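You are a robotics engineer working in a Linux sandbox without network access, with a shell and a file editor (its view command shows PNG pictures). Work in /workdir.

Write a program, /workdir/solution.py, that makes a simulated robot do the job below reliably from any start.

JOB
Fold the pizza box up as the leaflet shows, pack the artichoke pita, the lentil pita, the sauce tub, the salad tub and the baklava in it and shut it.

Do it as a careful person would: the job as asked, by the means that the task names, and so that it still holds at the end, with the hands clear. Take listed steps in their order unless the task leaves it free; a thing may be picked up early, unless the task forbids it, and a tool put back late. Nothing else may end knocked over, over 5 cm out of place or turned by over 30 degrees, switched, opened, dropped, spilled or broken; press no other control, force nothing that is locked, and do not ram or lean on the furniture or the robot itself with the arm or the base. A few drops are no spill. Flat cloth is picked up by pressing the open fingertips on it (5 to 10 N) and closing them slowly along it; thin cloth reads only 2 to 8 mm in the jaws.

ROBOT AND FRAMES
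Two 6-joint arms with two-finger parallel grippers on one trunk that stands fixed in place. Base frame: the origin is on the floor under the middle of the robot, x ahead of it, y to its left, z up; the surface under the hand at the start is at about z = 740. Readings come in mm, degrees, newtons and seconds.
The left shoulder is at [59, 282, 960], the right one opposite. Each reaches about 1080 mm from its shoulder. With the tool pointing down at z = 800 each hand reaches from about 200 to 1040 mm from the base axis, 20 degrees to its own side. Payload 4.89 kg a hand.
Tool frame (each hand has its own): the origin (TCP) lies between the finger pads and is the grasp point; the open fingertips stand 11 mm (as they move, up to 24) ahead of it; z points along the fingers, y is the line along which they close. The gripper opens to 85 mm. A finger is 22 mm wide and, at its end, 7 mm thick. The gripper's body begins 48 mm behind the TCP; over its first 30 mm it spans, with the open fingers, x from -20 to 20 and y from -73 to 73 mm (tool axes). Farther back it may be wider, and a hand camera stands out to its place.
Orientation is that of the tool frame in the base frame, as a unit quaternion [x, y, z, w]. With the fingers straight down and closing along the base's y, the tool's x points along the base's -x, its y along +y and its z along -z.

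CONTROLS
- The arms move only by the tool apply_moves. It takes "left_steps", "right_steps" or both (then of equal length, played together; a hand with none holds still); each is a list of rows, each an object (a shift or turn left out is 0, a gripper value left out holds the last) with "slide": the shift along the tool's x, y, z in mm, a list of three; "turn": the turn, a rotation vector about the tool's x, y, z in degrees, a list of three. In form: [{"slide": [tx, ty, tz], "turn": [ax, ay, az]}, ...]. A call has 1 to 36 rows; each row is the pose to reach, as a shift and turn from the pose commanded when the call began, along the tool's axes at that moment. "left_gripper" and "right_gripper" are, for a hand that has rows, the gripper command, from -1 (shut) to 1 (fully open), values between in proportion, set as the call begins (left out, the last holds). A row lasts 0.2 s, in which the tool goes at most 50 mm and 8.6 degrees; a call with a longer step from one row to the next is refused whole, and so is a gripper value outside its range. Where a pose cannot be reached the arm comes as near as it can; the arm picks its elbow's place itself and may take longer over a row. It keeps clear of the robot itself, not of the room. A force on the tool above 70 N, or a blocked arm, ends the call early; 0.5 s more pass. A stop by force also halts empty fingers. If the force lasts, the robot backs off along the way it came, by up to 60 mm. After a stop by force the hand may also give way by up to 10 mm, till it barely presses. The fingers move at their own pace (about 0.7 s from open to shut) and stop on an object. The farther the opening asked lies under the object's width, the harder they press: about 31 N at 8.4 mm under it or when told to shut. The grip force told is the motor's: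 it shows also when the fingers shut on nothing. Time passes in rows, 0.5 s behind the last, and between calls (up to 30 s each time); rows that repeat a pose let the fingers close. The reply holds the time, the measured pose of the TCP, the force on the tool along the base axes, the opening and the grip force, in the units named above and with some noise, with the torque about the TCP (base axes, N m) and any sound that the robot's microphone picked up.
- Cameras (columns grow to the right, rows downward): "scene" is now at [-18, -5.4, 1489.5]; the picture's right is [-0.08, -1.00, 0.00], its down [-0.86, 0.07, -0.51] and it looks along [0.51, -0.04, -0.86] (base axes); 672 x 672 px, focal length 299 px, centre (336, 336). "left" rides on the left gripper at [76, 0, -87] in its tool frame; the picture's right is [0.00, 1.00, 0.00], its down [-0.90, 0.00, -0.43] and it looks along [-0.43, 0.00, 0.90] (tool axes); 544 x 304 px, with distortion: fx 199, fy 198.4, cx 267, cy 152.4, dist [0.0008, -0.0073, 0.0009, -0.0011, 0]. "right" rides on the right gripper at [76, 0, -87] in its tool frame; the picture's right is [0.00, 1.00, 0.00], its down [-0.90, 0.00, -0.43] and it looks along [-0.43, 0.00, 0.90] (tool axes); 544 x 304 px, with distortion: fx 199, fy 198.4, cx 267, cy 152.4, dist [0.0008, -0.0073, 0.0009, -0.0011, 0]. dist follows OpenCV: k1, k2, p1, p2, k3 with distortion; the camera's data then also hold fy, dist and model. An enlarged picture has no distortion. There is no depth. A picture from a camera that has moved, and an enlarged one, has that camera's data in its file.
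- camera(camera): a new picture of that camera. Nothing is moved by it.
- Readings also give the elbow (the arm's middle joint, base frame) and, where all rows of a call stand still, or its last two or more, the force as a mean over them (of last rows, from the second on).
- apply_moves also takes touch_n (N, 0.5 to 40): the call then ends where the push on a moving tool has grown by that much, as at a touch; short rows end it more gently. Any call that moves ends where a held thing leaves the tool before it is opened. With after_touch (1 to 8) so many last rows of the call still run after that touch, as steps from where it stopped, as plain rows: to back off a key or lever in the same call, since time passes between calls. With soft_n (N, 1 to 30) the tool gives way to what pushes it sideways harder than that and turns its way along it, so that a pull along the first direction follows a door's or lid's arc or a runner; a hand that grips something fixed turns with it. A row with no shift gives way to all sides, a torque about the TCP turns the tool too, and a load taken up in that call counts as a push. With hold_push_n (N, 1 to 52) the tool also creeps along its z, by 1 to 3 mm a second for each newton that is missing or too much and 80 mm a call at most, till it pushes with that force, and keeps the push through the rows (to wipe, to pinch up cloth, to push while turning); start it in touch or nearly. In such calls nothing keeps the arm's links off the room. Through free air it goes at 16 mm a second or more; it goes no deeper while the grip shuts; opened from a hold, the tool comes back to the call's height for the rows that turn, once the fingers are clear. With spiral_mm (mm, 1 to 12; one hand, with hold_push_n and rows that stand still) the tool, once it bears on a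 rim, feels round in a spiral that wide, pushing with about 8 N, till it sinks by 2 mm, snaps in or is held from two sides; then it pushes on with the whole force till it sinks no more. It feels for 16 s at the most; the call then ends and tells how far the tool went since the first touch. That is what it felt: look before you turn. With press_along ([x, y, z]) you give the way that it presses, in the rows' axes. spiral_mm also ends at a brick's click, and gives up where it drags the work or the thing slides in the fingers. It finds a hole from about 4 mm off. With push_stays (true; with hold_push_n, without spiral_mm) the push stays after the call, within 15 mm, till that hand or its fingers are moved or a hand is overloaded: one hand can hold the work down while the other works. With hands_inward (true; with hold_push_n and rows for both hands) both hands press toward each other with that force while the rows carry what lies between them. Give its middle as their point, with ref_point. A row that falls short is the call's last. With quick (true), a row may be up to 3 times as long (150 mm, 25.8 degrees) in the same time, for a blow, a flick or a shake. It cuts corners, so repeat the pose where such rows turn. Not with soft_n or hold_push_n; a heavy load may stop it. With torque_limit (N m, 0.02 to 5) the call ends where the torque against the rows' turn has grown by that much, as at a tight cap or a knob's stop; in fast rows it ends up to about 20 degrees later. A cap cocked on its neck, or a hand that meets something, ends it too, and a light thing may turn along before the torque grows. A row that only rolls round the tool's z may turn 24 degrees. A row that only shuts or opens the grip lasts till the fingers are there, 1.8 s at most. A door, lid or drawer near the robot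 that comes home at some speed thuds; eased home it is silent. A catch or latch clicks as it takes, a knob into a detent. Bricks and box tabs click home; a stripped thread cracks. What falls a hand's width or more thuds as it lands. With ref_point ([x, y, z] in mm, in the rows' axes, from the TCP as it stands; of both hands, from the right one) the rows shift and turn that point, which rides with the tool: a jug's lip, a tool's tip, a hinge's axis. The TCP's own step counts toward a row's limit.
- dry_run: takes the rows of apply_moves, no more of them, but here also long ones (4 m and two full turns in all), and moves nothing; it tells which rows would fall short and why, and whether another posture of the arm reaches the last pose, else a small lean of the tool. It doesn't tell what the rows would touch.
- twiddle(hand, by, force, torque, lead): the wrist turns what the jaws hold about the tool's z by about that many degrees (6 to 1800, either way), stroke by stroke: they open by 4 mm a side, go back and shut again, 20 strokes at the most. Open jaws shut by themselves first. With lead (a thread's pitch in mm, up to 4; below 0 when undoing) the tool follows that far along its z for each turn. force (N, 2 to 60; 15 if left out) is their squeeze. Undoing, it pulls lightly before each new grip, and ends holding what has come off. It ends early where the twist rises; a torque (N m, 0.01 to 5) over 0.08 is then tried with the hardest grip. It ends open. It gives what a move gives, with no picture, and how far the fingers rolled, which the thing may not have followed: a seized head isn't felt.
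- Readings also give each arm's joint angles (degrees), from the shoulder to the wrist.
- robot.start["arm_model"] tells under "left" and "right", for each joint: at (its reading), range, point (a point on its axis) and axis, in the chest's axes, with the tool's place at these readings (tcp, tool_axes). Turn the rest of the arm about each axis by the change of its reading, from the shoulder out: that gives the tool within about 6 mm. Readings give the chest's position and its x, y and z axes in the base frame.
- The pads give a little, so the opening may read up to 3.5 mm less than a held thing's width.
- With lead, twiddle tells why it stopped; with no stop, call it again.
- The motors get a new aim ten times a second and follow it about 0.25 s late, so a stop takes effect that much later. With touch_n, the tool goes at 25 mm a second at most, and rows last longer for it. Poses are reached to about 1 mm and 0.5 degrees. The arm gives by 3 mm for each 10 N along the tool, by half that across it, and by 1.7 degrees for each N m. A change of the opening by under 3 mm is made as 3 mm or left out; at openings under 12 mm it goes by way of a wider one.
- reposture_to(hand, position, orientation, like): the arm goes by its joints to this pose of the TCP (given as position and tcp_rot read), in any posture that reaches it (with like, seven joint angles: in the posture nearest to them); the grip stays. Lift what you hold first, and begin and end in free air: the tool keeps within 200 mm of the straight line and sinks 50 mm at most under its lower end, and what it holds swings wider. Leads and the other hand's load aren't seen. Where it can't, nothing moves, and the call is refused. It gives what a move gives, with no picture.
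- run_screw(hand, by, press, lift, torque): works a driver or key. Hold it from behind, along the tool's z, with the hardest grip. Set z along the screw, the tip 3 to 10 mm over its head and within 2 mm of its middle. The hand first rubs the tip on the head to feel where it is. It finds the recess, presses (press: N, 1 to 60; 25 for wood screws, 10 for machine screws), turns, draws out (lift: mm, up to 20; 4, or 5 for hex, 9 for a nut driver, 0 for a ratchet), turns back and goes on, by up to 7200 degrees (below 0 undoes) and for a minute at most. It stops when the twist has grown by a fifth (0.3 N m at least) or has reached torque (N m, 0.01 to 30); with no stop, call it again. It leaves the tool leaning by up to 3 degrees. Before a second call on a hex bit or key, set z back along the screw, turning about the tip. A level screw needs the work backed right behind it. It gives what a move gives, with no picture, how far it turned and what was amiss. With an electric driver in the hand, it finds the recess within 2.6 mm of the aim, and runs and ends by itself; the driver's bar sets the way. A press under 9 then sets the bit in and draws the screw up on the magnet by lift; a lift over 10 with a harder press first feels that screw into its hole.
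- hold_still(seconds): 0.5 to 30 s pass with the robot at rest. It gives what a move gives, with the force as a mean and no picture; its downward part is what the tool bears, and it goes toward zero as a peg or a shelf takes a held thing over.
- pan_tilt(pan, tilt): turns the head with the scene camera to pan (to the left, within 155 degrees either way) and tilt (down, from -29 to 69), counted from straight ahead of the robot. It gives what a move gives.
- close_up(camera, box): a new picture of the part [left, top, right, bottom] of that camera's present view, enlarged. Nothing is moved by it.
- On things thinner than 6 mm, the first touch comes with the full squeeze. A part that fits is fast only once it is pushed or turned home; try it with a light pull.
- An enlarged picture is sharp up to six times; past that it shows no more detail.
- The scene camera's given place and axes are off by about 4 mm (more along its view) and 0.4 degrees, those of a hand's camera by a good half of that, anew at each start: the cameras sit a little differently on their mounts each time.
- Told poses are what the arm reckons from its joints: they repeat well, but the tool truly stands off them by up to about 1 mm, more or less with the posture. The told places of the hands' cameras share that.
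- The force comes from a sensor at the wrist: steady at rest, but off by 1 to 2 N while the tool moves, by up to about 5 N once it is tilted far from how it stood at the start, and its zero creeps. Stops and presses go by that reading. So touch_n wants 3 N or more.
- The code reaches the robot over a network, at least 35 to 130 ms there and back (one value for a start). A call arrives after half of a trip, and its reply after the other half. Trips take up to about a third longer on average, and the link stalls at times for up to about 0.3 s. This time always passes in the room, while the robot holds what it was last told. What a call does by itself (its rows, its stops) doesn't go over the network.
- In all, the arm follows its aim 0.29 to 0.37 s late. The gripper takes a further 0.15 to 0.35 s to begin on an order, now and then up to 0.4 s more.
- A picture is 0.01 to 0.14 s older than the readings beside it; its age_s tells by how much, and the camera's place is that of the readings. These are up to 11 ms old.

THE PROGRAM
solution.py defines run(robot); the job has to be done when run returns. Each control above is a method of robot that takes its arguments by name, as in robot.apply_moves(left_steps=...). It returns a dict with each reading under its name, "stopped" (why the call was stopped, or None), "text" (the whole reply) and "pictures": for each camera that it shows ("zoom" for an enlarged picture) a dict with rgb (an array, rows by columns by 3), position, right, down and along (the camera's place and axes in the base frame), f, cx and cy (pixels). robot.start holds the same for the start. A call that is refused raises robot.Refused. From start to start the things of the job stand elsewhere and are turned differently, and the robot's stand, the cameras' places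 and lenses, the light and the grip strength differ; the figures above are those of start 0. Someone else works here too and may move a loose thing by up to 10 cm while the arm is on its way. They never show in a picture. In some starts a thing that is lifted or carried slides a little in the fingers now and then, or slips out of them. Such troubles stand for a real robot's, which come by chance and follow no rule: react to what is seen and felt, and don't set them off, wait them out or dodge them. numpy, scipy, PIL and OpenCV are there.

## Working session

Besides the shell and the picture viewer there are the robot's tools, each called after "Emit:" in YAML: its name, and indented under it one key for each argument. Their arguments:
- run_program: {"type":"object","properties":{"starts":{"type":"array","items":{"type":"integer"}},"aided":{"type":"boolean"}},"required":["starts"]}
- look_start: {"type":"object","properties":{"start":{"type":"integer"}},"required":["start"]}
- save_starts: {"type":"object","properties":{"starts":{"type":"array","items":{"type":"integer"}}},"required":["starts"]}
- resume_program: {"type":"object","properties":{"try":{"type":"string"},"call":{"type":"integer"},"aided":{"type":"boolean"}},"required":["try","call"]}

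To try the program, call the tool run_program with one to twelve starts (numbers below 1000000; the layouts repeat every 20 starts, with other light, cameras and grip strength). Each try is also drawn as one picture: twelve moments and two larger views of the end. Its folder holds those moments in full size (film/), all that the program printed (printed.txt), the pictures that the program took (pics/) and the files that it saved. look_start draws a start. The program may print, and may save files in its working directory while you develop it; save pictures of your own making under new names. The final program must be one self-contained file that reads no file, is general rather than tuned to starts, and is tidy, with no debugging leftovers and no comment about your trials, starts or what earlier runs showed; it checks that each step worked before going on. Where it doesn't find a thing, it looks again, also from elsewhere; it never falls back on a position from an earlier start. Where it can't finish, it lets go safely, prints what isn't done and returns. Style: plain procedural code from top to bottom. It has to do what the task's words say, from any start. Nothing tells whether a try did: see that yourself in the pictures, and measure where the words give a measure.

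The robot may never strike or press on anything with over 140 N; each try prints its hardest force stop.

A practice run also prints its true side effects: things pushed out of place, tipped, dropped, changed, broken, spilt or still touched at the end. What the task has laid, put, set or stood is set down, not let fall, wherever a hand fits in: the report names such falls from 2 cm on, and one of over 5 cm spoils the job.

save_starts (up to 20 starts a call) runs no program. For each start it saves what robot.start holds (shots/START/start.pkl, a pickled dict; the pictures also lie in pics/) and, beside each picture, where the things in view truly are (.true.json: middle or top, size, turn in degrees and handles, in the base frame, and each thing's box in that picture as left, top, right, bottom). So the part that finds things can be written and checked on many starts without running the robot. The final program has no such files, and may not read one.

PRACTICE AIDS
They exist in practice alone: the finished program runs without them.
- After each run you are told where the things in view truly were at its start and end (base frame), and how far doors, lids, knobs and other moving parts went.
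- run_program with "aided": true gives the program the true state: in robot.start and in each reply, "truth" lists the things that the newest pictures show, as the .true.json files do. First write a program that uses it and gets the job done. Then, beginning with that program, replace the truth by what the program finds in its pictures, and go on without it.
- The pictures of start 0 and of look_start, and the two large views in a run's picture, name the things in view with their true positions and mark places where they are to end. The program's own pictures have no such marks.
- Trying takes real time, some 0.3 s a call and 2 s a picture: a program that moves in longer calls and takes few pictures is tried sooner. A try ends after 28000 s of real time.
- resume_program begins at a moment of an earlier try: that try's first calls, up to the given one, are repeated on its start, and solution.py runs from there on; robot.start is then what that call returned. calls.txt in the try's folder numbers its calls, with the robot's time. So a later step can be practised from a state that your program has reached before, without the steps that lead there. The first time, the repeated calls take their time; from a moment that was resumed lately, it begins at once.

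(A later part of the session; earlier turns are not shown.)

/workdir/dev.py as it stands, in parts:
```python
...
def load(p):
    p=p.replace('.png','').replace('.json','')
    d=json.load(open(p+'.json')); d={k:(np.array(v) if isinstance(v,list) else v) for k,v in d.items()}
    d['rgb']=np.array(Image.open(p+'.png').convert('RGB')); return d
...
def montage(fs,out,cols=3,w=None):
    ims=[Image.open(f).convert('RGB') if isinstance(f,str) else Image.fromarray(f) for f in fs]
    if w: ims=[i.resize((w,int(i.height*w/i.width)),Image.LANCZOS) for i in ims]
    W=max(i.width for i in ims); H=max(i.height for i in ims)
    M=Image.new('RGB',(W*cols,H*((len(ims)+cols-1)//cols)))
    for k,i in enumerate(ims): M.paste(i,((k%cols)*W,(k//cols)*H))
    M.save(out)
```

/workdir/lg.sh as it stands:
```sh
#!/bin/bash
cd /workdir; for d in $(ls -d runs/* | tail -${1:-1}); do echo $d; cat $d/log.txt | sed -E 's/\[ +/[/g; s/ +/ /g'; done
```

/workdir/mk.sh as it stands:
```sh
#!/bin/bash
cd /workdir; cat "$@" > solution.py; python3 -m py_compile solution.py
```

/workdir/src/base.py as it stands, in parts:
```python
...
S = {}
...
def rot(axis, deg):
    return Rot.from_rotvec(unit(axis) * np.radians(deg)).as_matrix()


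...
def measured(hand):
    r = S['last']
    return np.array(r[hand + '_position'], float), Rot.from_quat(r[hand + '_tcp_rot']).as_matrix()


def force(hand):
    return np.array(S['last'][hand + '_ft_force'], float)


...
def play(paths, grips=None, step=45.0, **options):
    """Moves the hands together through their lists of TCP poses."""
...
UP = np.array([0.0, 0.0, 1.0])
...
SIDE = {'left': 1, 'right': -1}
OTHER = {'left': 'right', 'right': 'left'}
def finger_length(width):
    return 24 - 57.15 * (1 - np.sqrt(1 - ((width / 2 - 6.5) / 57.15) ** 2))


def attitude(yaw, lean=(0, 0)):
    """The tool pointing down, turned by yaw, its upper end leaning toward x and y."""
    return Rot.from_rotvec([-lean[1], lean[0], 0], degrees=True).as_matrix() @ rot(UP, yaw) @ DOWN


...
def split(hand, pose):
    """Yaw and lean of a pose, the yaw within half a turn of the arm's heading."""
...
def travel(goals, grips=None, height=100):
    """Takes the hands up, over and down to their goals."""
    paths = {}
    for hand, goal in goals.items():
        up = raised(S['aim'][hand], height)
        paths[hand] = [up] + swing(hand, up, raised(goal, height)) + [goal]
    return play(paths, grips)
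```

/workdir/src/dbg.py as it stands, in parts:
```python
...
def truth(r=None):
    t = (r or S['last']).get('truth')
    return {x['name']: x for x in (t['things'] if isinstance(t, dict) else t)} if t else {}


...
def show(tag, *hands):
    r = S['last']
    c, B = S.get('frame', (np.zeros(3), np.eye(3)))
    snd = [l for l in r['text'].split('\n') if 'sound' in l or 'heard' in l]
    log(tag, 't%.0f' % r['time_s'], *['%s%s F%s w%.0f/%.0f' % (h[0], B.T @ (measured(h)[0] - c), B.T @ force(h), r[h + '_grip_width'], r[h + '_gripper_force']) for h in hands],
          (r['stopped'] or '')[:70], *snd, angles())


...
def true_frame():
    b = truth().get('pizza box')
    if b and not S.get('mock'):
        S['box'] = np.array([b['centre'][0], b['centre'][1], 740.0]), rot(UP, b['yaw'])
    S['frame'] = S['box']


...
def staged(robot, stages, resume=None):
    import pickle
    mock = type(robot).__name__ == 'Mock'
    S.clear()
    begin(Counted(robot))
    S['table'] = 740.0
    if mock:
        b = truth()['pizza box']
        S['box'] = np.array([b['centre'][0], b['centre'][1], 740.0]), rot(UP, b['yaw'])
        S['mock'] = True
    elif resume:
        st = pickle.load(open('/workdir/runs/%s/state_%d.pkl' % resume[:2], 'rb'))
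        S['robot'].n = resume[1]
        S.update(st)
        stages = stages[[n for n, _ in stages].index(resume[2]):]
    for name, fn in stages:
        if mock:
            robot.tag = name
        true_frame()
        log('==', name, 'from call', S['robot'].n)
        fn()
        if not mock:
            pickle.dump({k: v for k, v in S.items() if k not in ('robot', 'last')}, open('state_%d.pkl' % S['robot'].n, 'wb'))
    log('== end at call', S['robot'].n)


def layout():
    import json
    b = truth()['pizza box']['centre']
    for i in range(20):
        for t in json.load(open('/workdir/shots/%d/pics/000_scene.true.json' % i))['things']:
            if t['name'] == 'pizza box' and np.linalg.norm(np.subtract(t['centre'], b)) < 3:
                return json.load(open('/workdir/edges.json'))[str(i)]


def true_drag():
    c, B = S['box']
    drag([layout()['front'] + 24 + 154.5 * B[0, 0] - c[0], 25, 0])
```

```bash
cd /workdir; ./lg.sh 1 | sed 's/lbe=-3. //; s/rbe=-3. //' | cut -c1-420
```

```text
runs/033_start13
== front from call 29
edge t74 r[0.3 -224.6 24.6] F[0.9 -29.6 9.2] w0/13 lfe=91 ls=82 rfe=90 rs=82 box 476,103,742 y-6 t0
edge t75 r[0.3 -224.9 24.5] F[-0.3 -18.7 7.8] w0/12 lfe=91 ls=82 rfe=90 rs=82 box 476,103,742 y-6 t0
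pried t77 r[-0.2 -196.9 68.1] F[1.5 -4.3 2.6] w0/14 iw=49 lfe=91 ls=82 rfe=90 rs=82 wt=16 box 476,103,742 y-6 t0
iron t81 r[0. -169.6 39.1] F[0.2 -5.3 -0.6] w0/13 l[0.6 -117.6 28.4] F[-9.3 7.8 49.6] w0/14 iw=44 lfe=91 ls=82 rfe=90 rs=82 wt=83 box 476,103,742 y-6 t0
rest t83 r[0.8 -195.2 32.8] F[-0. 1.1 -0.9] w0/18 iw=23 lfe=91 ls=82 rfe=90 rs=82 wt=40 box 476,103,742 y-6 t0
iron t90 r[1.4 -154.1 35.5] F[1.4 -3.6 4.1] w0/13 l[0.1 19.4 28.3] F[-10.9 -1.5 48.8] w0/13 iw=36 lfe=91 ls=82 rfe=90 rs=82 wt=124 box 476,103,741 y-6 t0
rest t91 r[0.7 -191.8 33.3] F[0.4 0.7 -0.7] w0/18 iw=23 lfe=91 ls=82 rfe=90 rs=82 wt=63 box 476,103,741 y-6 t0
== raise from call 42
edge t93 r[0.4 -168.3 24.5] F[1.5 -25.4 9.1] w0/14 iw=23 lfe=91 ls=82 rfe=90 rs=82 wt=94 box 477,105,741 y-7 t0
edge t94 r[0.4 -168.4 24.4] F[-0.2 -17.1 7.5] w0/13 iw=23 lfe=91 ls=82 rfe=90 rs=82 wt=94 box 477,105,741 y-7 t0
pried t96 r[0.6 -153.3 59.3] F[0. -10.9 6.1] w0/13 fw=44 iw=23 lfe=91 ls=82 rfe=90 rs=82 wt=70 box 478,105,741 y-7 t0
upright t98 r[1.4 -121.3 57.9] F[0.6 -4.3 0.8] w0/13 fw=86 iw=23 lfe=95 ls=82 rfe=96 rs=82 wt=59 box 478,105,741 y-7 t0
leaned t102 r[1.5 -179.8 71.1] F[-0.1 0.1 -2.1] w0/18 fw=41 iw=23 lfe=91 ls=82 rfe=90 rs=82 wt=59 box 478,105,741 y-7 t0
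again t105 r[1.7 -110. 71.8] F[-0.6 -4. 0.1] w36/1 fw=88 iw=23 lfe=96 ls=82 rfe=98 rs=82 wt=58 box 478,105,741 y-7 t0
level t106 r[2.2 -95.9 73.2] F[0.1 -1.4 5.2] w37/1 fw=92 iw=36 lfe=101 ls=83 rfe=103 rs=83 wt=54 box 478,105,741 y-7 t0
down t108 r[1.6 -88.4 31.4] F[1.5 -4.6 4.9] w35/4 fw=90 iw=54 lfe=92 ls=90 rfe=92 rs=90 wt=96 box 478,105,741 y-7 t0
== tuck from call 51
squeezed t109 r[1.2 -95.2 31. ] F[1.7 -9.6 4.3] w26/20 l[1.8 17.4 28.6] F[-7.6 5.1 47. ] w0/13 fw=89 iw=64 lfe=90 ls=90 rfe=90 rs=90 wt=96 box 478,105,741 y-7 t0
pull t111 r[1. -97.1 31.1] F[3.1 6.2 5.6] w24/18 l[1.8 17.4 28.6] F[-7.1 4.2 47.1] w0/13 fw=89 iw=74 lfe=90 ls=90 rfe=90 rs=90 wt=89 box 478,105,741 y-7 t0
pull t113 r[1. -98.7 31.5] F[3.7 8.9 4.1] w21/17 l[1.8 17.3 28.6] F[-7.5 4. 47.1] w0/13 fw=89 iw=84 lfe=90 ls=90 rfe=90 rs=90 wt=82 box 478,105,741 y-7 t0
pull t114 r[1.3 -100.2 31.5] F[4.4 9.5 1.1] w18/15 l[1.8 17.2 28.6] F[-7.6 3.7 47.6] w0/13 fw=89 iw=93 lfe=90 ls=90 rfe=90 rs=90 wt=76 box 478,105,741 y-7 t0
pull t116 r[1.2 -104.6 31.6] F[4.7 4. -0.3] w9/21 l[2. 16.6 28.3] F[-7.1 1.4 47.4] w0/13 fw=90 iw=109 lfe=90 ls=89 rfe=90 rs=89 wt=72 box 478,104,741 y-7 t0
back t117 r[1.1 -104.4 31.6] F[2. -4.5 6.9] w9/20 l[2. 16.6 28.3] F[-7. 2.1 47.3] w0/13 fw=90 iw=108 lfe=90 ls=89 rfe=90 rs=89 wt=72 box 478,104,741 y-7 t0
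['stopped', 'text', 'time_s', 'left_position', 'left_tcp_rot', 'left_ft_force', 'left_still pressing with', 'left_wrist_torque', 'left_grip_width', 'left_gripper_force', 'left_joint angles', 'left_elbow', 'right_position', 'right_tcp_rot', 'right_ft_force', 'right_wrist_torque', 'right_grip_width', 'right_gripper_force', 'right_joint angles', 'right_elbow', "right joints allow a turn about the tool's z of", 'chest po
left_position: [482.0, 121.2, 768.3]
left_tcp_rot: [0.73, 0.656, -0.14, 0.129]
left_ft_force: [-6.7, 2.9, 47.3]
left_still pressing with: 48
left_wrist_torque: [0.16, 0.07, 0.05]
left_grip_width: 0.0
left_gripper_force: 12.8
left_joint angles: [9.6, 26.1, 0.0, 127.7, 155.5, 68.2, -86.2]
left_elbow: [243.0, 381.8, 1342.1]
right_position: [466.4, 1.2, 771.6]
right_tcp_rot: [0.058, 0.998, -0.002, 0.0]
right_ft_force: [1.4, -4.7, 6.9]
right_wrist_torque: [-0.32, 0.04, 0.03]
right_grip_width: 9.2
right_gripper_force: 20.0
right_joint angles: [32.8, 32.2, 0.0, 109.2, 141.2, 90.1, 39.6]
right_elbow: [246.0, -291.0, 1320.0]
right joints allow a turn about the tool's z of: [130.0, -210.0]
chest position: [-1.0, -0.2, 960.1]
chest axes: [[1.0, 0.0, 0.001], [0.0, 1.0, 0.0003], [-0.001, -0.0003, 1.0]]
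head pan, tilt: [-2.2, 55.7]
 #60 heard: click, click
open t120 r[-0.5 -103.9 98.9] F[0.1 0.7 -0.1] w40/0 heard: click, click fw=90 iw=98 ls=89 rs=89 wt=81 box 478,104,741 y-7 t0
== end at call 62
```

```bash
cd /workdir
python3 - <<'E'
import json,numpy as np
E=json.load(open('edges.json'))
for i in range(20):
    T=json.load(open(f'shots/{i}/pics/000_scene.true.json'))['things']
    b=[t for t in T if t['name']=='pizza box'][0]
    L=[t for t in T if t['name']=='box leaflet']
    F=[t for t in T if t['name'] in('artichoke pita','lentil pita','sauce tub','salad tub','baklava')]
    F.sort(key=lambda t:-t['centre'][1])
    print(i,'front',E[str(i)],'box',b['centre'][:2],b['yaw'],'leaf',L[0]['centre'][:2] if L else None,' '.join('%s(%d,%d)'%(t['name'][:3],*t['centre'][:2]) for t in F))
E
ls runs/002_start12/pics | head -20
```

```text
0 front {'front': 250, 'left': 658.0, 'yaw': 0.0} box [386.0, 204.0] -5.0 leaf [729.0, 102.0] len(489,-89) sal(368,-106) bak(536,-181) sau(323,-197) art(648,-231)
1 front {'front': 250, 'left': 652.0, 'yaw': 0.0} box [417.0, 197.0] 0.0 leaf [739.0, 124.0] art(369,-51) len(520,-71) bak(439,-168) sau(285,-171) sal(524,-193)
2 front {'front': 250, 'left': 638.3052978515625, 'yaw': -0.23578643798828125} box [464.0, 195.0] 8.0 leaf [732.0, 247.0] art(287,-55) len(436,-108) sau(326,-156) bak(621,-207) sal(429,-221)
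3 front {'front': 350, 'left': 743.0791625976562, 'yaw': -0.3350677490234375} box [535.0, 320.0] -17.0 leaf [832.0, 280.0] bak(641,61) art(490,16) len(774,-58) sal(637,-86) sau(441,-106)
4 front {'front': 200, 'left': 597.9999084472656, 'yaw': 0.0} box [404.0, 194.0] 7.0 leaf [689.0, 141.0] bak(499,-85) art(335,-127) sau(287,-234) sal(598,-247) len(426,-259)
5 front {'front': 250, 'left': 625.9999084472656, 'yaw': 0.0} box [441.0, 239.0] -7.0 leaf [746.0, 169.0] len(514,-59) art(382,-73) sal(624,-176) sau(430,-182) bak(331,-216)
6 front {'front': 250, 'left': 599.9999084472656, 'yaw': 0.0} box [433.0, 172.0] 24.0 leaf [737.0, 129.0] len(560,-93) sal(294,-111) art(396,-131) bak(566,-201) sau(455,-248)
7 front {'front': 200, 'left': 696.8830718994141, 'yaw': -0.32646942138671875} box [400.0, 198.0] -7.0 leaf [690.0, 309.0] bak(241,3) art(368,-64) len(548,-67) sal(571,-164) sau(358,-174)
8 front {'front': 250, 'left': 645.9999084472656, 'yaw': 0.0} box [394.0, 210.0] 3.0 leaf [739.0, 222.0] len(303,-68) art(409,-108) bak(550,-116) sal(646,-123) sau(334,-228)
9 front {'front': 550, 'left': 635.5163879394531, 'yaw': -0.5280609130859375} box [708.0, 218.0] 24.0 leaf None len(902,-81) art(701,-125) sau(555,-202) bak(884,-206) sal(651,-234)
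10 front {'front': 250, 'left': 705.4168853759766, 'yaw': -0.6560287475585938} box [477.0, 271.0] 4.0 leaf [749.0, 239.0] art(366,-8) len(478,-19) bak(603,-117) sau(349,-133) sal(462,-153)
11 front {'front': 300, 'left': 632.7493286132812, 'yaw': 0.434050589799881} box [471.0, 209.0] -15.0 leaf [787.0, 193.0] art(342,-61) bak(514,-77) len(669,-159) sal(455,-199) sau(537,-211)
12 front {'front': 200, 'left': 594.0, 'yaw': 0.0} box [391.0, 146.0] -4.0 leaf [680.0, 158.0] len(505,-127) art(347,-140) sau(319,-222) sal(473,-237) bak(436,-334)
13 front {'front': 300, 'left': 548.4816589355469, 'yaw': -0.14324188232421875} box [457.0, 77.0] -6.0 leaf [794.0, 80.0] sau(651,-170) art(458,-223) bak(326,-261) len(670,-278) sal(440,-313)
14 front {'front': 300, 'left': 593.0859985351562, 'yaw': 0.21620947122573853} box [453.0, 136.0] -13.0 leaf None art(420,-125) len(550,-126) bak(695,-205) sau(414,-222) sal(546,-238)
15 front {'front': 350, 'left': 644.3626098632812, 'yaw': -0.13140869140625} box [529.0, 215.0] 21.0 leaf [835.0, 171.0] art(397,-61) len(585,-89) sau(666,-114) sal(423,-213) bak(540,-235)
16 front {'front': 300, 'left': 692.0, 'yaw': 0.0} box [476.0, 277.0] 19.0 leaf [777.0, 255.0] art(350,-7) bak(665,-43) len(522,-61) sal(364,-128) sau(476,-166)
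17 front {'front': 250, 'left': 688.4565887451172, 'yaw': -0.1600494384765625} box [473.0, 303.0] 9.0 leaf [745.0, 224.0] len(549,27) sal(429,-34) art(312,-40) bak(652,-83) sau(326,-154)
18 front {'front': 300, 'left': 644.9508666992188, 'yaw': 0.18909430503845215} box [503.0, 153.0] 12.0 leaf None art(338,-38) sau(383,-139) len(489,-151) bak(606,-163) sal(550,-287)
19 front {'front': 250, 'left': 648.0, 'yaw': 0.0} box [446.0, 197.0] 0.0 leaf [731.0, 221.0] sal(484,-77) len(610,-133) art(426,-183) sau(310,-203) bak(586,-239)
000_left.json
000_left.png
000_right.json
000_right.png
000_scene.json
000_scene.png
002_scene.json
002_scene.png
003_zoom.json
003_zoom.png
004_zoom.json
004_zoom.png
005_zoom.json
005_zoom.png
006_zoom.json
006_zoom.png
007_zoom.json
007_zoom.png
008_zoom.json
008_zoom.png
```

```bash
cd /workdir; python3 -c "
from dev import *
montage(['runs/002_start12/pics/%03d_zoom.png'%i for i in (3,4,5,6,7,8)],'pics/m.png',3,500)
"
```

```text
(no output)
```

View /workdir/pics/m.png

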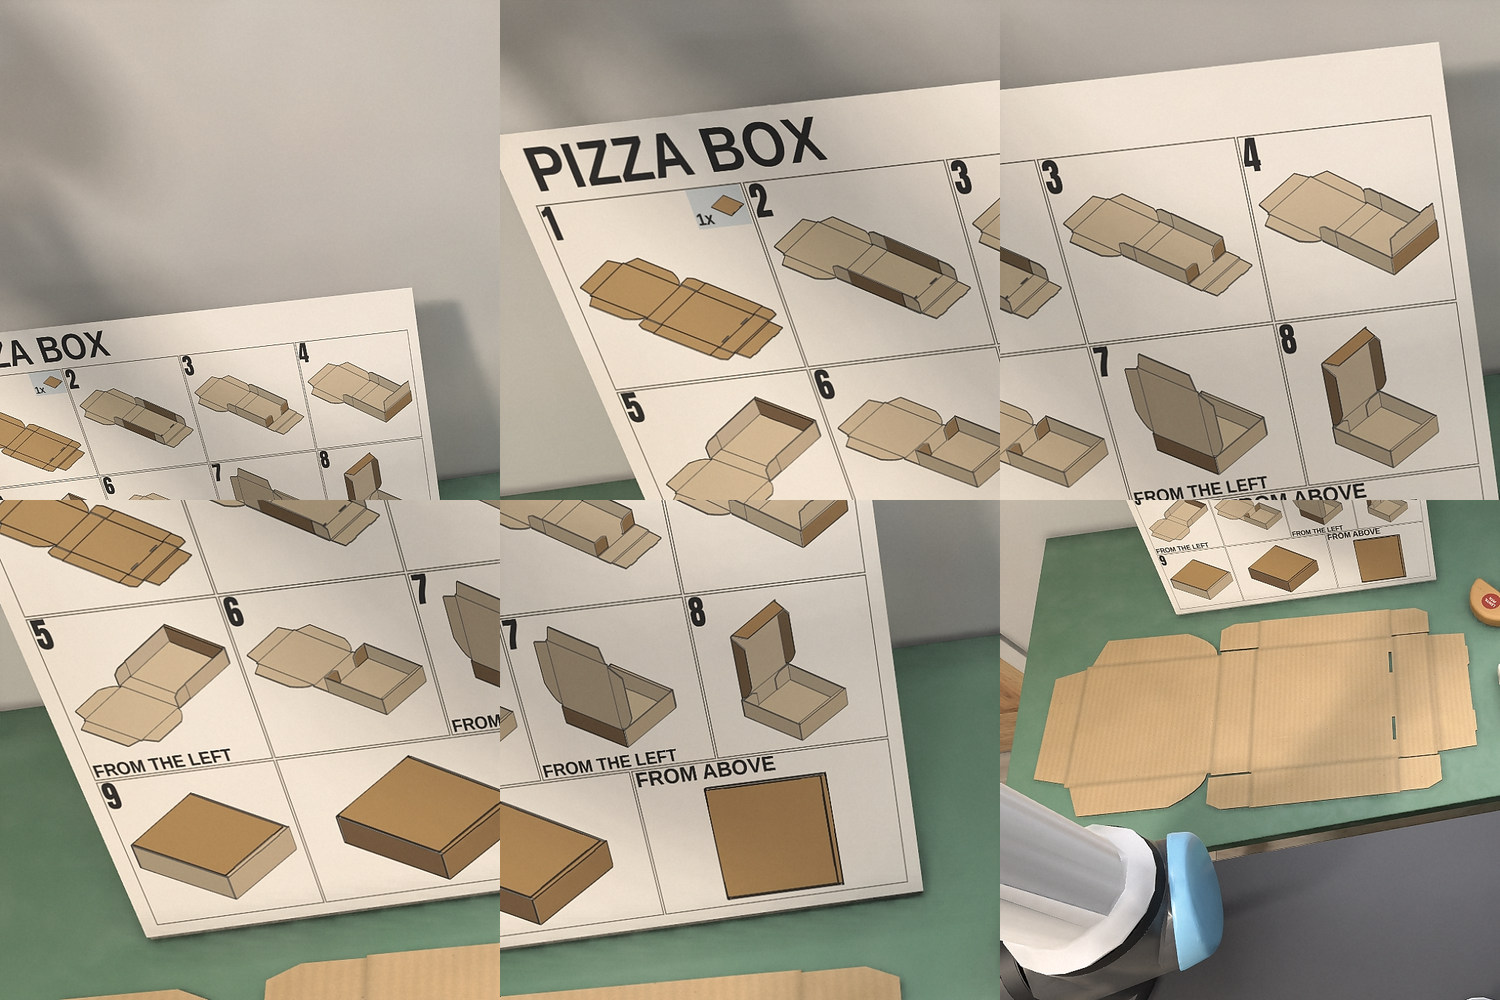

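View /workdir/pics/lay.png

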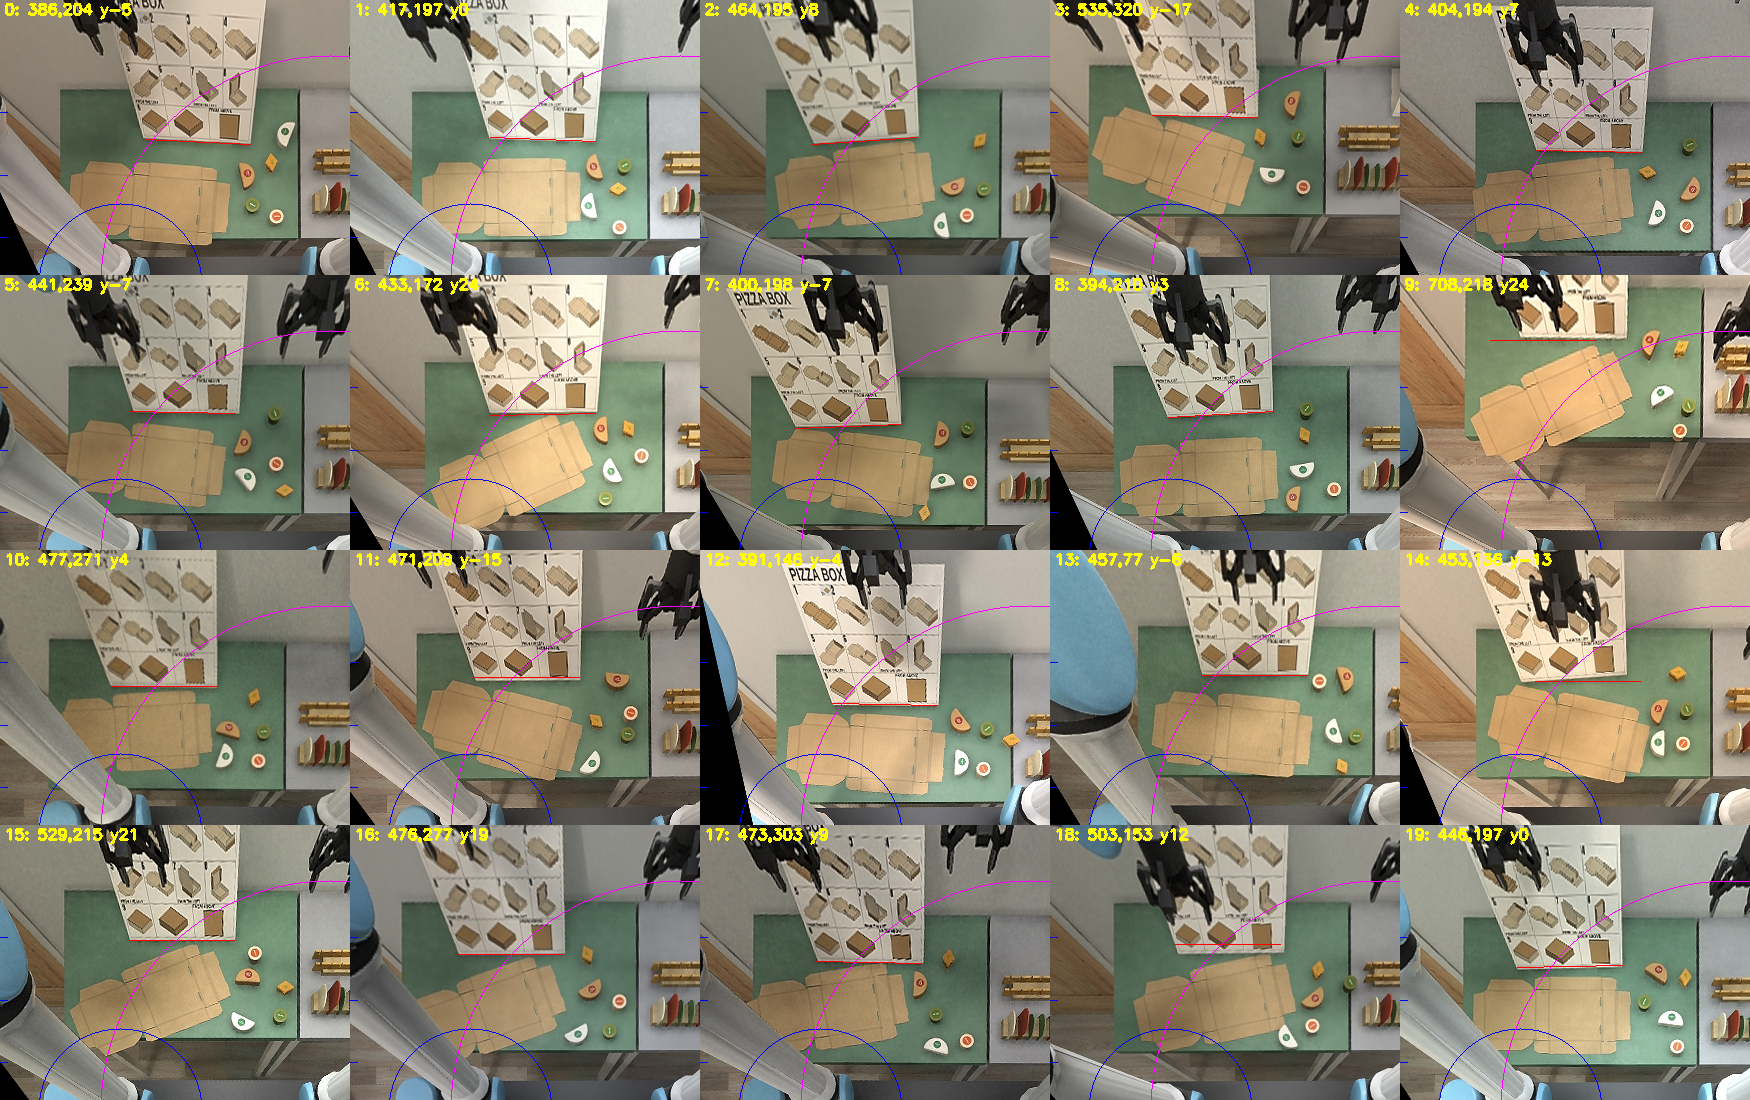

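```bash
cd /workdir
cat > src/fold.py <<'E'


def on_box(x, y, z):
    return S['box'][0] + S['box'][1] @ [x, y, z]


def box_pose(point, yaw, lean=(0, 0), spot=(0, 0, 0)):
    """The TCP pose that puts a spot of the tool at a point of the box's frame."""
    r = S['box'][1] @ attitude(yaw, lean)
    return on_box(*point) - r @ np.array(spot, float), r


def shifted(pose, by):
    return pose[0] + by, pose[1]


def hold_pose(hand, x, y, z=7, lean=22):
    return box_pose((x, y, z), -90 * SIDE[hand], (12 if x > 0 else 0, lean * SIDE[hand]), (11, 0, finger_length(0)))


def flank(hand, y, z, lean=-3, x=0):
    """The shut hand with the inner corner of its tip at y from the box's middle, toward its own side."""
    own = SIDE[hand]
    return box_pose((x, own * y, z), -90 * own, (0, own * lean), (-11, 0, finger_length(0)))


def outer(y, z, lean, width):
    """The open right hand with its outer fingertip at y before the box's middle."""
    return box_pose((0, -y, z), 0, (0, -lean), (0, -width / 2, finger_length(width)))


def push(hand, poses, direction, newtons, **options):
    along = (S['aim'][hand][1].T @ direction).tolist()
    return play({hand: poses}, hold_push_n=newtons, press_along=along, **options)


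def press_down(hand, newtons, brace=(0, 0, 0)):
    pose = S['aim'][hand]
    push(hand, [pose] * 3 + [shifted(pose, S['box'][1] @ brace)] * 2, -UP, newtons, push_stays=True)
    S['holder'] = hand, measured(hand)[0]


def follow_holder():
    """The box slides with the hand that holds it down."""
    hand, before = S['holder']
    now = measured(hand)[0]
    S['box'] = S['box'][0] + (now - before) * [1, 1, 0], S['box'][1]
    S['holder'] = hand, now


def let_up(hand):
    play({hand: [shifted(S['aim'][hand], UP * 45)]})
    S['aim'][hand] = measured(hand)


def drag(by):
    hand = 'right'
    travel({hand: hold_pose(hand, -45, 0)}, {hand: 0})
    push(hand, [S['aim'][hand]] * 2, -UP, 12)
    start = S['aim'][hand]
    push(hand, [shifted(start, np.array(by) * t) for t in (0.25, 0.5, 0.75, 1)], -UP, 12)
    show('dragged', hand)
    S['box'] = S['box'][0] + by, S['box'][1]
    let_up(hand)


def arc(centre, radius, angles):
    return [(centre[0] + radius * np.cos(a), centre[1] + radius * np.sin(a)) for a in np.radians(angles)]


def pry(hand, tip, hinge, radius, outward, newtons=20, upto=58):
    edge = hinge + radius
    reach = edge - newtons / 2
    outward = S['box'][1] @ outward
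    play({hand: [tip(edge + 8, -1), tip(edge + 2, -1.5), tip((edge + reach) / 2, -1.5), tip(reach, -1.5), tip(reach, -1.5)]})
    for _ in range(3):
        show('edge', hand)
        missing = newtons - force(hand) @ outward
        if -8 < missing < 3:
            break
        reach -= missing / 3
        play({hand: [tip(reach, -1.5)] * 2})
    overlap = edge - reach
    play({hand: [tip(hinge + radius * np.cos(a) - overlap * np.cos(a / 2), radius * np.sin(a) - overlap * np.sin(a / 2) * (a > 0.3))
           for a in np.radians([a for a in (3, 7, 12, 17, 24, 32, 41, 50, 58) if a <= upto])]})
    show('pried', hand)
    follow_holder()


def side_tip(s, y):
    own, width = s, 30
    spot = (11, width / 2, finger_length(width))
    return lambda x, z, lean=0: box_pose((s * x, y + own * 11, z), -90 * own, (8 * s, own * lean), spot)


def fold_over(s, y, hinge, radius, low):
    hand, tip, k = 'left' if s > 0 else 'right', side_tip(s, y), radius / 53
    pry(hand, tip, hinge, radius, [s, 0, 0])
    over = [(48.5, 6, 0), (36.5, 10, 0), (26.5, 22, 0), (17.5, 34, 4), (4.5, 41, 10), (-9.5, 41, 16), (-21.5, 37, 20), (-31.5, 29, 20),
            (-38.5, 20, 20), (-41.5, 12, 20), (-41.5, low, 20), (-41.5, low, 20)]
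    play({hand: [tip(*p) for p in arc((hinge, 0), radius + 8, [50, 30, 6])] + [tip(hinge + k * x, k * z, lean) for x, z, lean in over]})
    show('flat', hand, OTHER[hand])
    play({hand: [tip(hinge + k * x, k * z, 20) for x, z in [(-37.5, 21), (-26.5, 35), (-9.5, 45), (8.5, 48), (13.5, 70)]]})
    show('free', hand)


def fold_side(s):
    hand = 'left' if s > 0 else 'right'
    holder = OTHER[hand]
    travel({hand: side_tip(s, 0)(163, 6), holder: hold_pose(holder, -45 if s > 0 else 35, 0)}, {hand: 30, holder: 0})
    press_down(holder, 45, (0 if s > 0 else -5, 0, 0))
    fold_over(s, 0, 101.5, 53, 7)
    if s > 0:
        let_up(holder)


def fold_ear(hand, s, end):
    width = 50

    def inner(u, v, z=33, gap=width):
        return box_pose((s * (101.5 - u + gap / 2), end * (104 + v), z), -90 * SIDE[hand], (0, 0), (0, 0, finger_length(width)))

    travel({hand: inner(-46, 27, gap=0)}, {hand: 0})
    play({hand: [inner(-25, 31, gap=0), inner(-10, 36, gap=0)]})
    play({hand: [inner(15, 36)] * 3 + [inner(30, 26), inner(38, 12), inner(38, -5), inner(34, -18), inner(28, -26)]}, {hand: width})
    play({hand: [inner(28, -26)]}, {hand: 4})
    show('squeezed', hand)
    play({hand: [inner(28, -26)] * 2 + [inner(35, -15), inner(38, 0), inner(32, 14), inner(30, 16, 65)]}, {hand: width})
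    show('free', hand)


def crease_wall_top():
    hand, holder = 'right', 'left'

    def tip(*p):
        return flank(hand, *p)

    let_up(holder)
    travel({hand: tip(226, 6), holder: hold_pose(holder, 0, -121, 7, 28)}, {hand: 0}, 80)
    press_down(holder, 48)
    pry(hand, tip, 163, 54.5, [0, -1, 0], 18)
    play({hand: [tip(*p) for p in arc((163, 0), 62.5, [50, 30]) + [(224, 14, 15), (218, 14, 36), (195, 14, 36), (175, 14, 36),
                 (170, 14.5, 36), (166, 16, 36), (163, 18, 36), (160, 20, 36), (153, 22, 32), (149, 22, 28), (149, 22, 28)]]})
    show('iron', hand, holder)
    play({hand: [tip(165, 22, 26), tip(178, 14, 20)]})
    follow_holder()
    let_up(holder)
    travel({holder: hold_pose(holder, 0, 20)}, None, 80)
    press_down(holder, 48)
    play({hand: [tip(*p) for p in [(174, 14, 30), (166, 15, 30), (158, 17, 28), (150, 17, 22), (143, 15, 14), (141, 13, 8), (141, 13, 8)]]})
    show('iron', hand, holder)
    play({hand: [tip(160, 18, 14), tip(178, 12, 10)]})


def raise_front():
    hand = 'right'

    def tip(*p):
        return flank(hand, *p)

    pry(hand, tip, 106.5, 55, [0, -1, 0], 18, 41)
    play({hand: [tip(y, 36, 6) for y in (130, 120, 109, 109)]})
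    show('upright', hand)
    follow_holder()
    play({hand: [tip(150, 30, 10), tip(180, 35, 20), outer(178, 42, 45, 36)]})
    play({hand: [outer(175, 42, 45, 36)] * 3 + [outer(y, 42, 45, 36) for y in (150, 130, 115, 108)]
          + [outer(108, z, lean, 36) for z, lean in [(42, 35), (42, 20), (40, 0), (32, 0), (18, 0), (6, 0)]]}, {hand: 36})
    show('down', hand)


def tuck():
    hand, holder = 'right', 'left'
    play({hand: [outer(108, 6, 0, 30)] * 3}, {hand: 0})
    for y in range(110, 123, 4):
        play({hand: [outer(y - 2, 5.5, 0, 16)] * 2 + [outer(y, 6.5, 0, 16)] * 2})
        show('pull', hand, holder)
        if S['last'][hand + '_grip_width'] < 12:
            break
    play({hand: [outer(108, 6, 0, 9)] * 2})
    let_up(holder)
    show('pinched', hand)


def carry_box(centre, yaw):
    hand = 'right'
    now = measured(hand)[0]
    S['box'] = S['box'][0] + S['box'][1][:, 1] * ((now - on_box(0, -103.5, 0)) @ S['box'][1][:, 1]), S['box'][1]
    S['box'] = np.array([centre[0], centre[1], S['table']]), rot(UP, yaw)
    play({hand: [outer(108, 6, 0, 9)]}, step=20)
    show('carried', hand)
    play({hand: [S['aim'][hand]] * 4 + [shifted(S['aim'][hand], UP * 65)]}, {hand: 30})
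    show('open', hand)


def back_ears():
    travel({'right': hold_pose('right', -30, -10)}, {'right': 0}, 90)
    press_down('right', 20)
    fold_ear('left', 1, 1)
    let_up('right')
    travel({'left': hold_pose('left', 50, 0), 'right': hold_pose('right', -120, 40, 80)}, {'left': 0})
    press_down('left', 20)
    fold_ear('right', -1, 1)
    let_up('left')


def lid_arc(radius, angles):
    return [flank('left', y, z, 36 - max(0, a - 70) / 2) for a, (y, z) in zip(angles, arc((106.5, 0), radius, angles))]


def raise_back():
    hand, holder = 'left', 'right'

    def tip(*p):
        return flank(hand, *p)

    travel({hand: tip(415, 6), holder: hold_pose(holder, 0, -10)}, {hand: 0, holder: 0})
    press_down(holder, 35)
    pry(hand, tip, 106.5, 299.5, [0, 1, 0], 9, 3)
    y = S['box'][1][:, 1] @ (S['aim'][hand][0] - tip(0, 0)[0])
    play({hand: [tip(y - 1, 25, 18), tip(y - 2, 27, 36), tip(y - 18, 30, 36)]})
    show('under', hand)
    play({hand: lid_arc(280, range(12, 101, 11))})
    show('up', hand)
    play({hand: lid_arc(280, range(89, 40, -12)) + [tip(335, 215, 30), tip(330, 290, 10)]})
    show('rest', hand)


def lay_lid_back():
    hand = 'left'
    angles = range(72, 0, -10)
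    play({hand: [hold_pose(hand, 35, 200, 290, -10), hold_pose(hand, 35, 150, 170, -25)]
          + [hold_pose(hand, 35, y, z + 5, 22 - 0.65 * a) for a, (y, z) in zip(angles, arc((106.5, 0), 134.5, angles))]})
    show('laid', hand)
    press_down(hand, 45, (-5, 0, 0))
    let_up('right')
    show('tray', hand)


def wings():
    travel({'right': side_tip(-1, 235)(150, 6)}, {'right': 30}, 130)
    fold_over(-1, 235, 97, 45, 5.5)
    travel({'right': hold_pose('right', -45, 230)}, {'right': 0}, 80)
    press_down('right', 45)
    let_up('left')
    travel({'left': side_tip(1, 225)(150, 6)}, {'left': 30}, 70)
    fold_over(1, 225, 97, 45, 5.5)


def lid_flap():
    hand = 'left'

    def tip(y, z, lean=-3):
        return flank(hand, y, z, lean, -35)

    travel({hand: tip(415, 6)}, {hand: 0}, 90)
    pry(hand, tip, 362, 44, [0, 1, 0], 18)
    play({hand: [tip(*p) for p in arc((362, 0), 52, [50, 30]) + [(412, 12, 15), (404, 12, 30), (388, 15, 30), (376, 26, 26), (362, 31, 20), (350, 29, 15), (350, 29, 15)]]})
    show('flap', hand)
    play({hand: [tip(375, 29, 20), tip(405, 16, 30)]})
    show('free', hand)


def stand_lid():
    hand, holder = 'left', 'right'
    play({holder: [hold_pose(holder, -45, y, z + 3) for y, z in arc((106.5, 0), 123.5, [3, 10, 20, 30, 45, 60])]})
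    S['aim'][holder] = measured(holder)
    show('released', holder)
    travel({holder: hold_pose(holder, 0, -10)}, None, 120)
    press_down(holder, 25)
    play({hand: lid_arc(235, range(4, 104, 11))})
    show('up', hand)
    play({hand: lid_arc(235, range(89, 28, -12))})
    let_up(holder)
    show('rest', hand)
E
cat > src/e1.py <<'E'


def true_carry():
    c = S['box'][0]
    food = max(v['centre'][1] + v['size'][0] / 2 for k, v in start_truth().items() if k in FOOD and abs(v['centre'][0] - c[0]) < 190)
    carry_box((layout()['front'] + 205, food + 107 + 45), 0)


FOOD = ('artichoke pita', 'lentil pita', 'sauce tub', 'salad tub', 'baklava')
STAGES = [('drag', true_drag), ('far', lambda: fold_side(1)), ('near', lambda: fold_side(-1)),
          ('ear1', lambda: fold_ear('right', 1, -1)), ('ear2', lambda: fold_ear('right', -1, -1)),
          ('front', crease_wall_top), ('raise', raise_front), ('tuck', tuck), ('carry', true_carry), ('ears', back_ears),
          ('back', raise_back), ('lay', lay_lid_back), ('wings', wings), ('flap', lid_flap), ('stand', stand_lid)]


def run(robot):
    staged(robot, STAGES, ('033_start13', 51, 'tuck'))
E
python3 - <<'E'
s=open('src/dbg.py').read()
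a=s.index('def layout'); b=s.index('def true_drag')
s=s[:a]+'''def start_truth():
    import json
    return {t['name']: t for t in json.load(open('/workdir/shots/%d/pics/000_scene.true.json' % S['layout']))['things']}


def layout():
    import json
    if 'layout' not in S:
        b = truth()['pizza box']['centre']
        for i in range(20):
            for t in json.load(open('/workdir/shots/%d/pics/000_scene.true.json' % i))['things']:
                if t['name'] == 'pizza box' and np.linalg.norm(np.subtract(t['centre'], b)) < 3:
                    S['layout'] = i
    return json.load(open('/workdir/edges.json'))[str(S['layout'])]


'''+s[b:]
s=s.replace("        S.update(st)\n","        S.update(st)\n        S['layout'] = int(resume[0].split('start')[1]) % 20\n")
s=s.replace("    if b and not S.get('mock'):\n        S['box']","    if b and not S.get('mock') and b['tilt'] == 0:\n        S['box']")
open('src/dbg.py','w').write(s)
E
./mk.sh src/base.py src/fold.py src/dbg.py src/e1.py; python3 chk.py 13 1 | tail -20; cat chk.py; sed -n 1,200p mock.py
```

```text
13 t241 ears arms -2 w2/body #75; back arms 1 w2/w2 #79
1 t240 ears arms -6 w2/body #75; back arms -13 w2/w2 #79; wings arms -19 upper/w2 #92
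import sys, mock, importlib
sol=importlib.import_module('solution')
for i in map(int,sys.argv[1:] or range(20)):
    m=mock.Mock(i); sol.run(m); print(i,'t%.0f'%m.t,m.report())
"""Kinematic stand-in for the robot: reports reach and clearance problems of a program."""
import numpy as np, json, pickle, kin
from scipy.spatial.transform import Rotation as Rot
def things(i):
    th={}
    for c in ['scene','left','right']:
        for t in json.load(open(f'/workdir/shots/{i}/pics/000_{c}.true.json'))['things']: th[t['name']]=t
    if 'box leaflet' not in th:
        th['box leaflet']={'name':'box leaflet','centre':{9:[1036,330,873],14:[770,150,873],18:[820,190,873]}[i],'yaw':-90}
    return th
class Mock:
    class Refused(Exception): pass
    def __init__(s,i,margin=8):
        s.start=pickle.load(open(f'/workdir/shots/{i}/start.pkl','rb')); s.th=things(i)
        s.start['truth']=list(s.th.values()); s.t=0; s.n=0; s.margin=margin; s.tag=''; s.worst={}
        s.pose={h:(np.array(s.start[h+'_position']),Rot.from_quat(s.start[h+'_tcp_rot']).as_matrix()) for h in('left','right')}
        s.w={'left':85,'right':85}
    def reply(s):
        r=dict(s.start); r['time_s']=s.t; r['text']=''
        for h in s.pose:
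            r[h+'_position']=s.pose[h][0].tolist(); r[h+'_tcp_rot']=Rot.from_matrix(s.pose[h][1]).as_quat().tolist(); r[h+'_grip_width']=s.w[h]
        return r
    def apply_moves(s,left_steps=None,right_steps=None,left_gripper=None,right_gripper=None,**o):
        rows={h:r for h,r in(('left',left_steps),('right',right_steps)) if r}; p0=dict(s.pose); s.n+=1
        for h,g in(('left',left_gripper),('right',right_gripper)):
            if g is not None: s.w[h]=(g+1)*42.5
        n=len(list(rows.values())[0]); assert n<=36
        for k in range(n):
            for h in rows:
                r=rows[h][k]; s.pose[h]=(p0[h][0]+p0[h][1]@r['slide'],p0[h][1]@Rot.from_rotvec(r['turn'],degrees=True).as_matrix())
            for key,(d,what) in kin.check(s.pose,s.w,s.th['box leaflet']).items():
                if d<s.worst.get((s.tag,key),(s.margin,))[0]: s.worst[(s.tag,key)]=(d,what,s.n)
        s.t+=0.2*n+0.75
        return s.reply()
    def hold_still(s,seconds): s.t+=seconds; return s.reply()
    def camera(s,**k): return s.reply()
    close_up=camera
    def report(s):
        return '; '.join('%s %s %.0f %s #%d'%(*k,*v) for k,v in s.worst.items())
```

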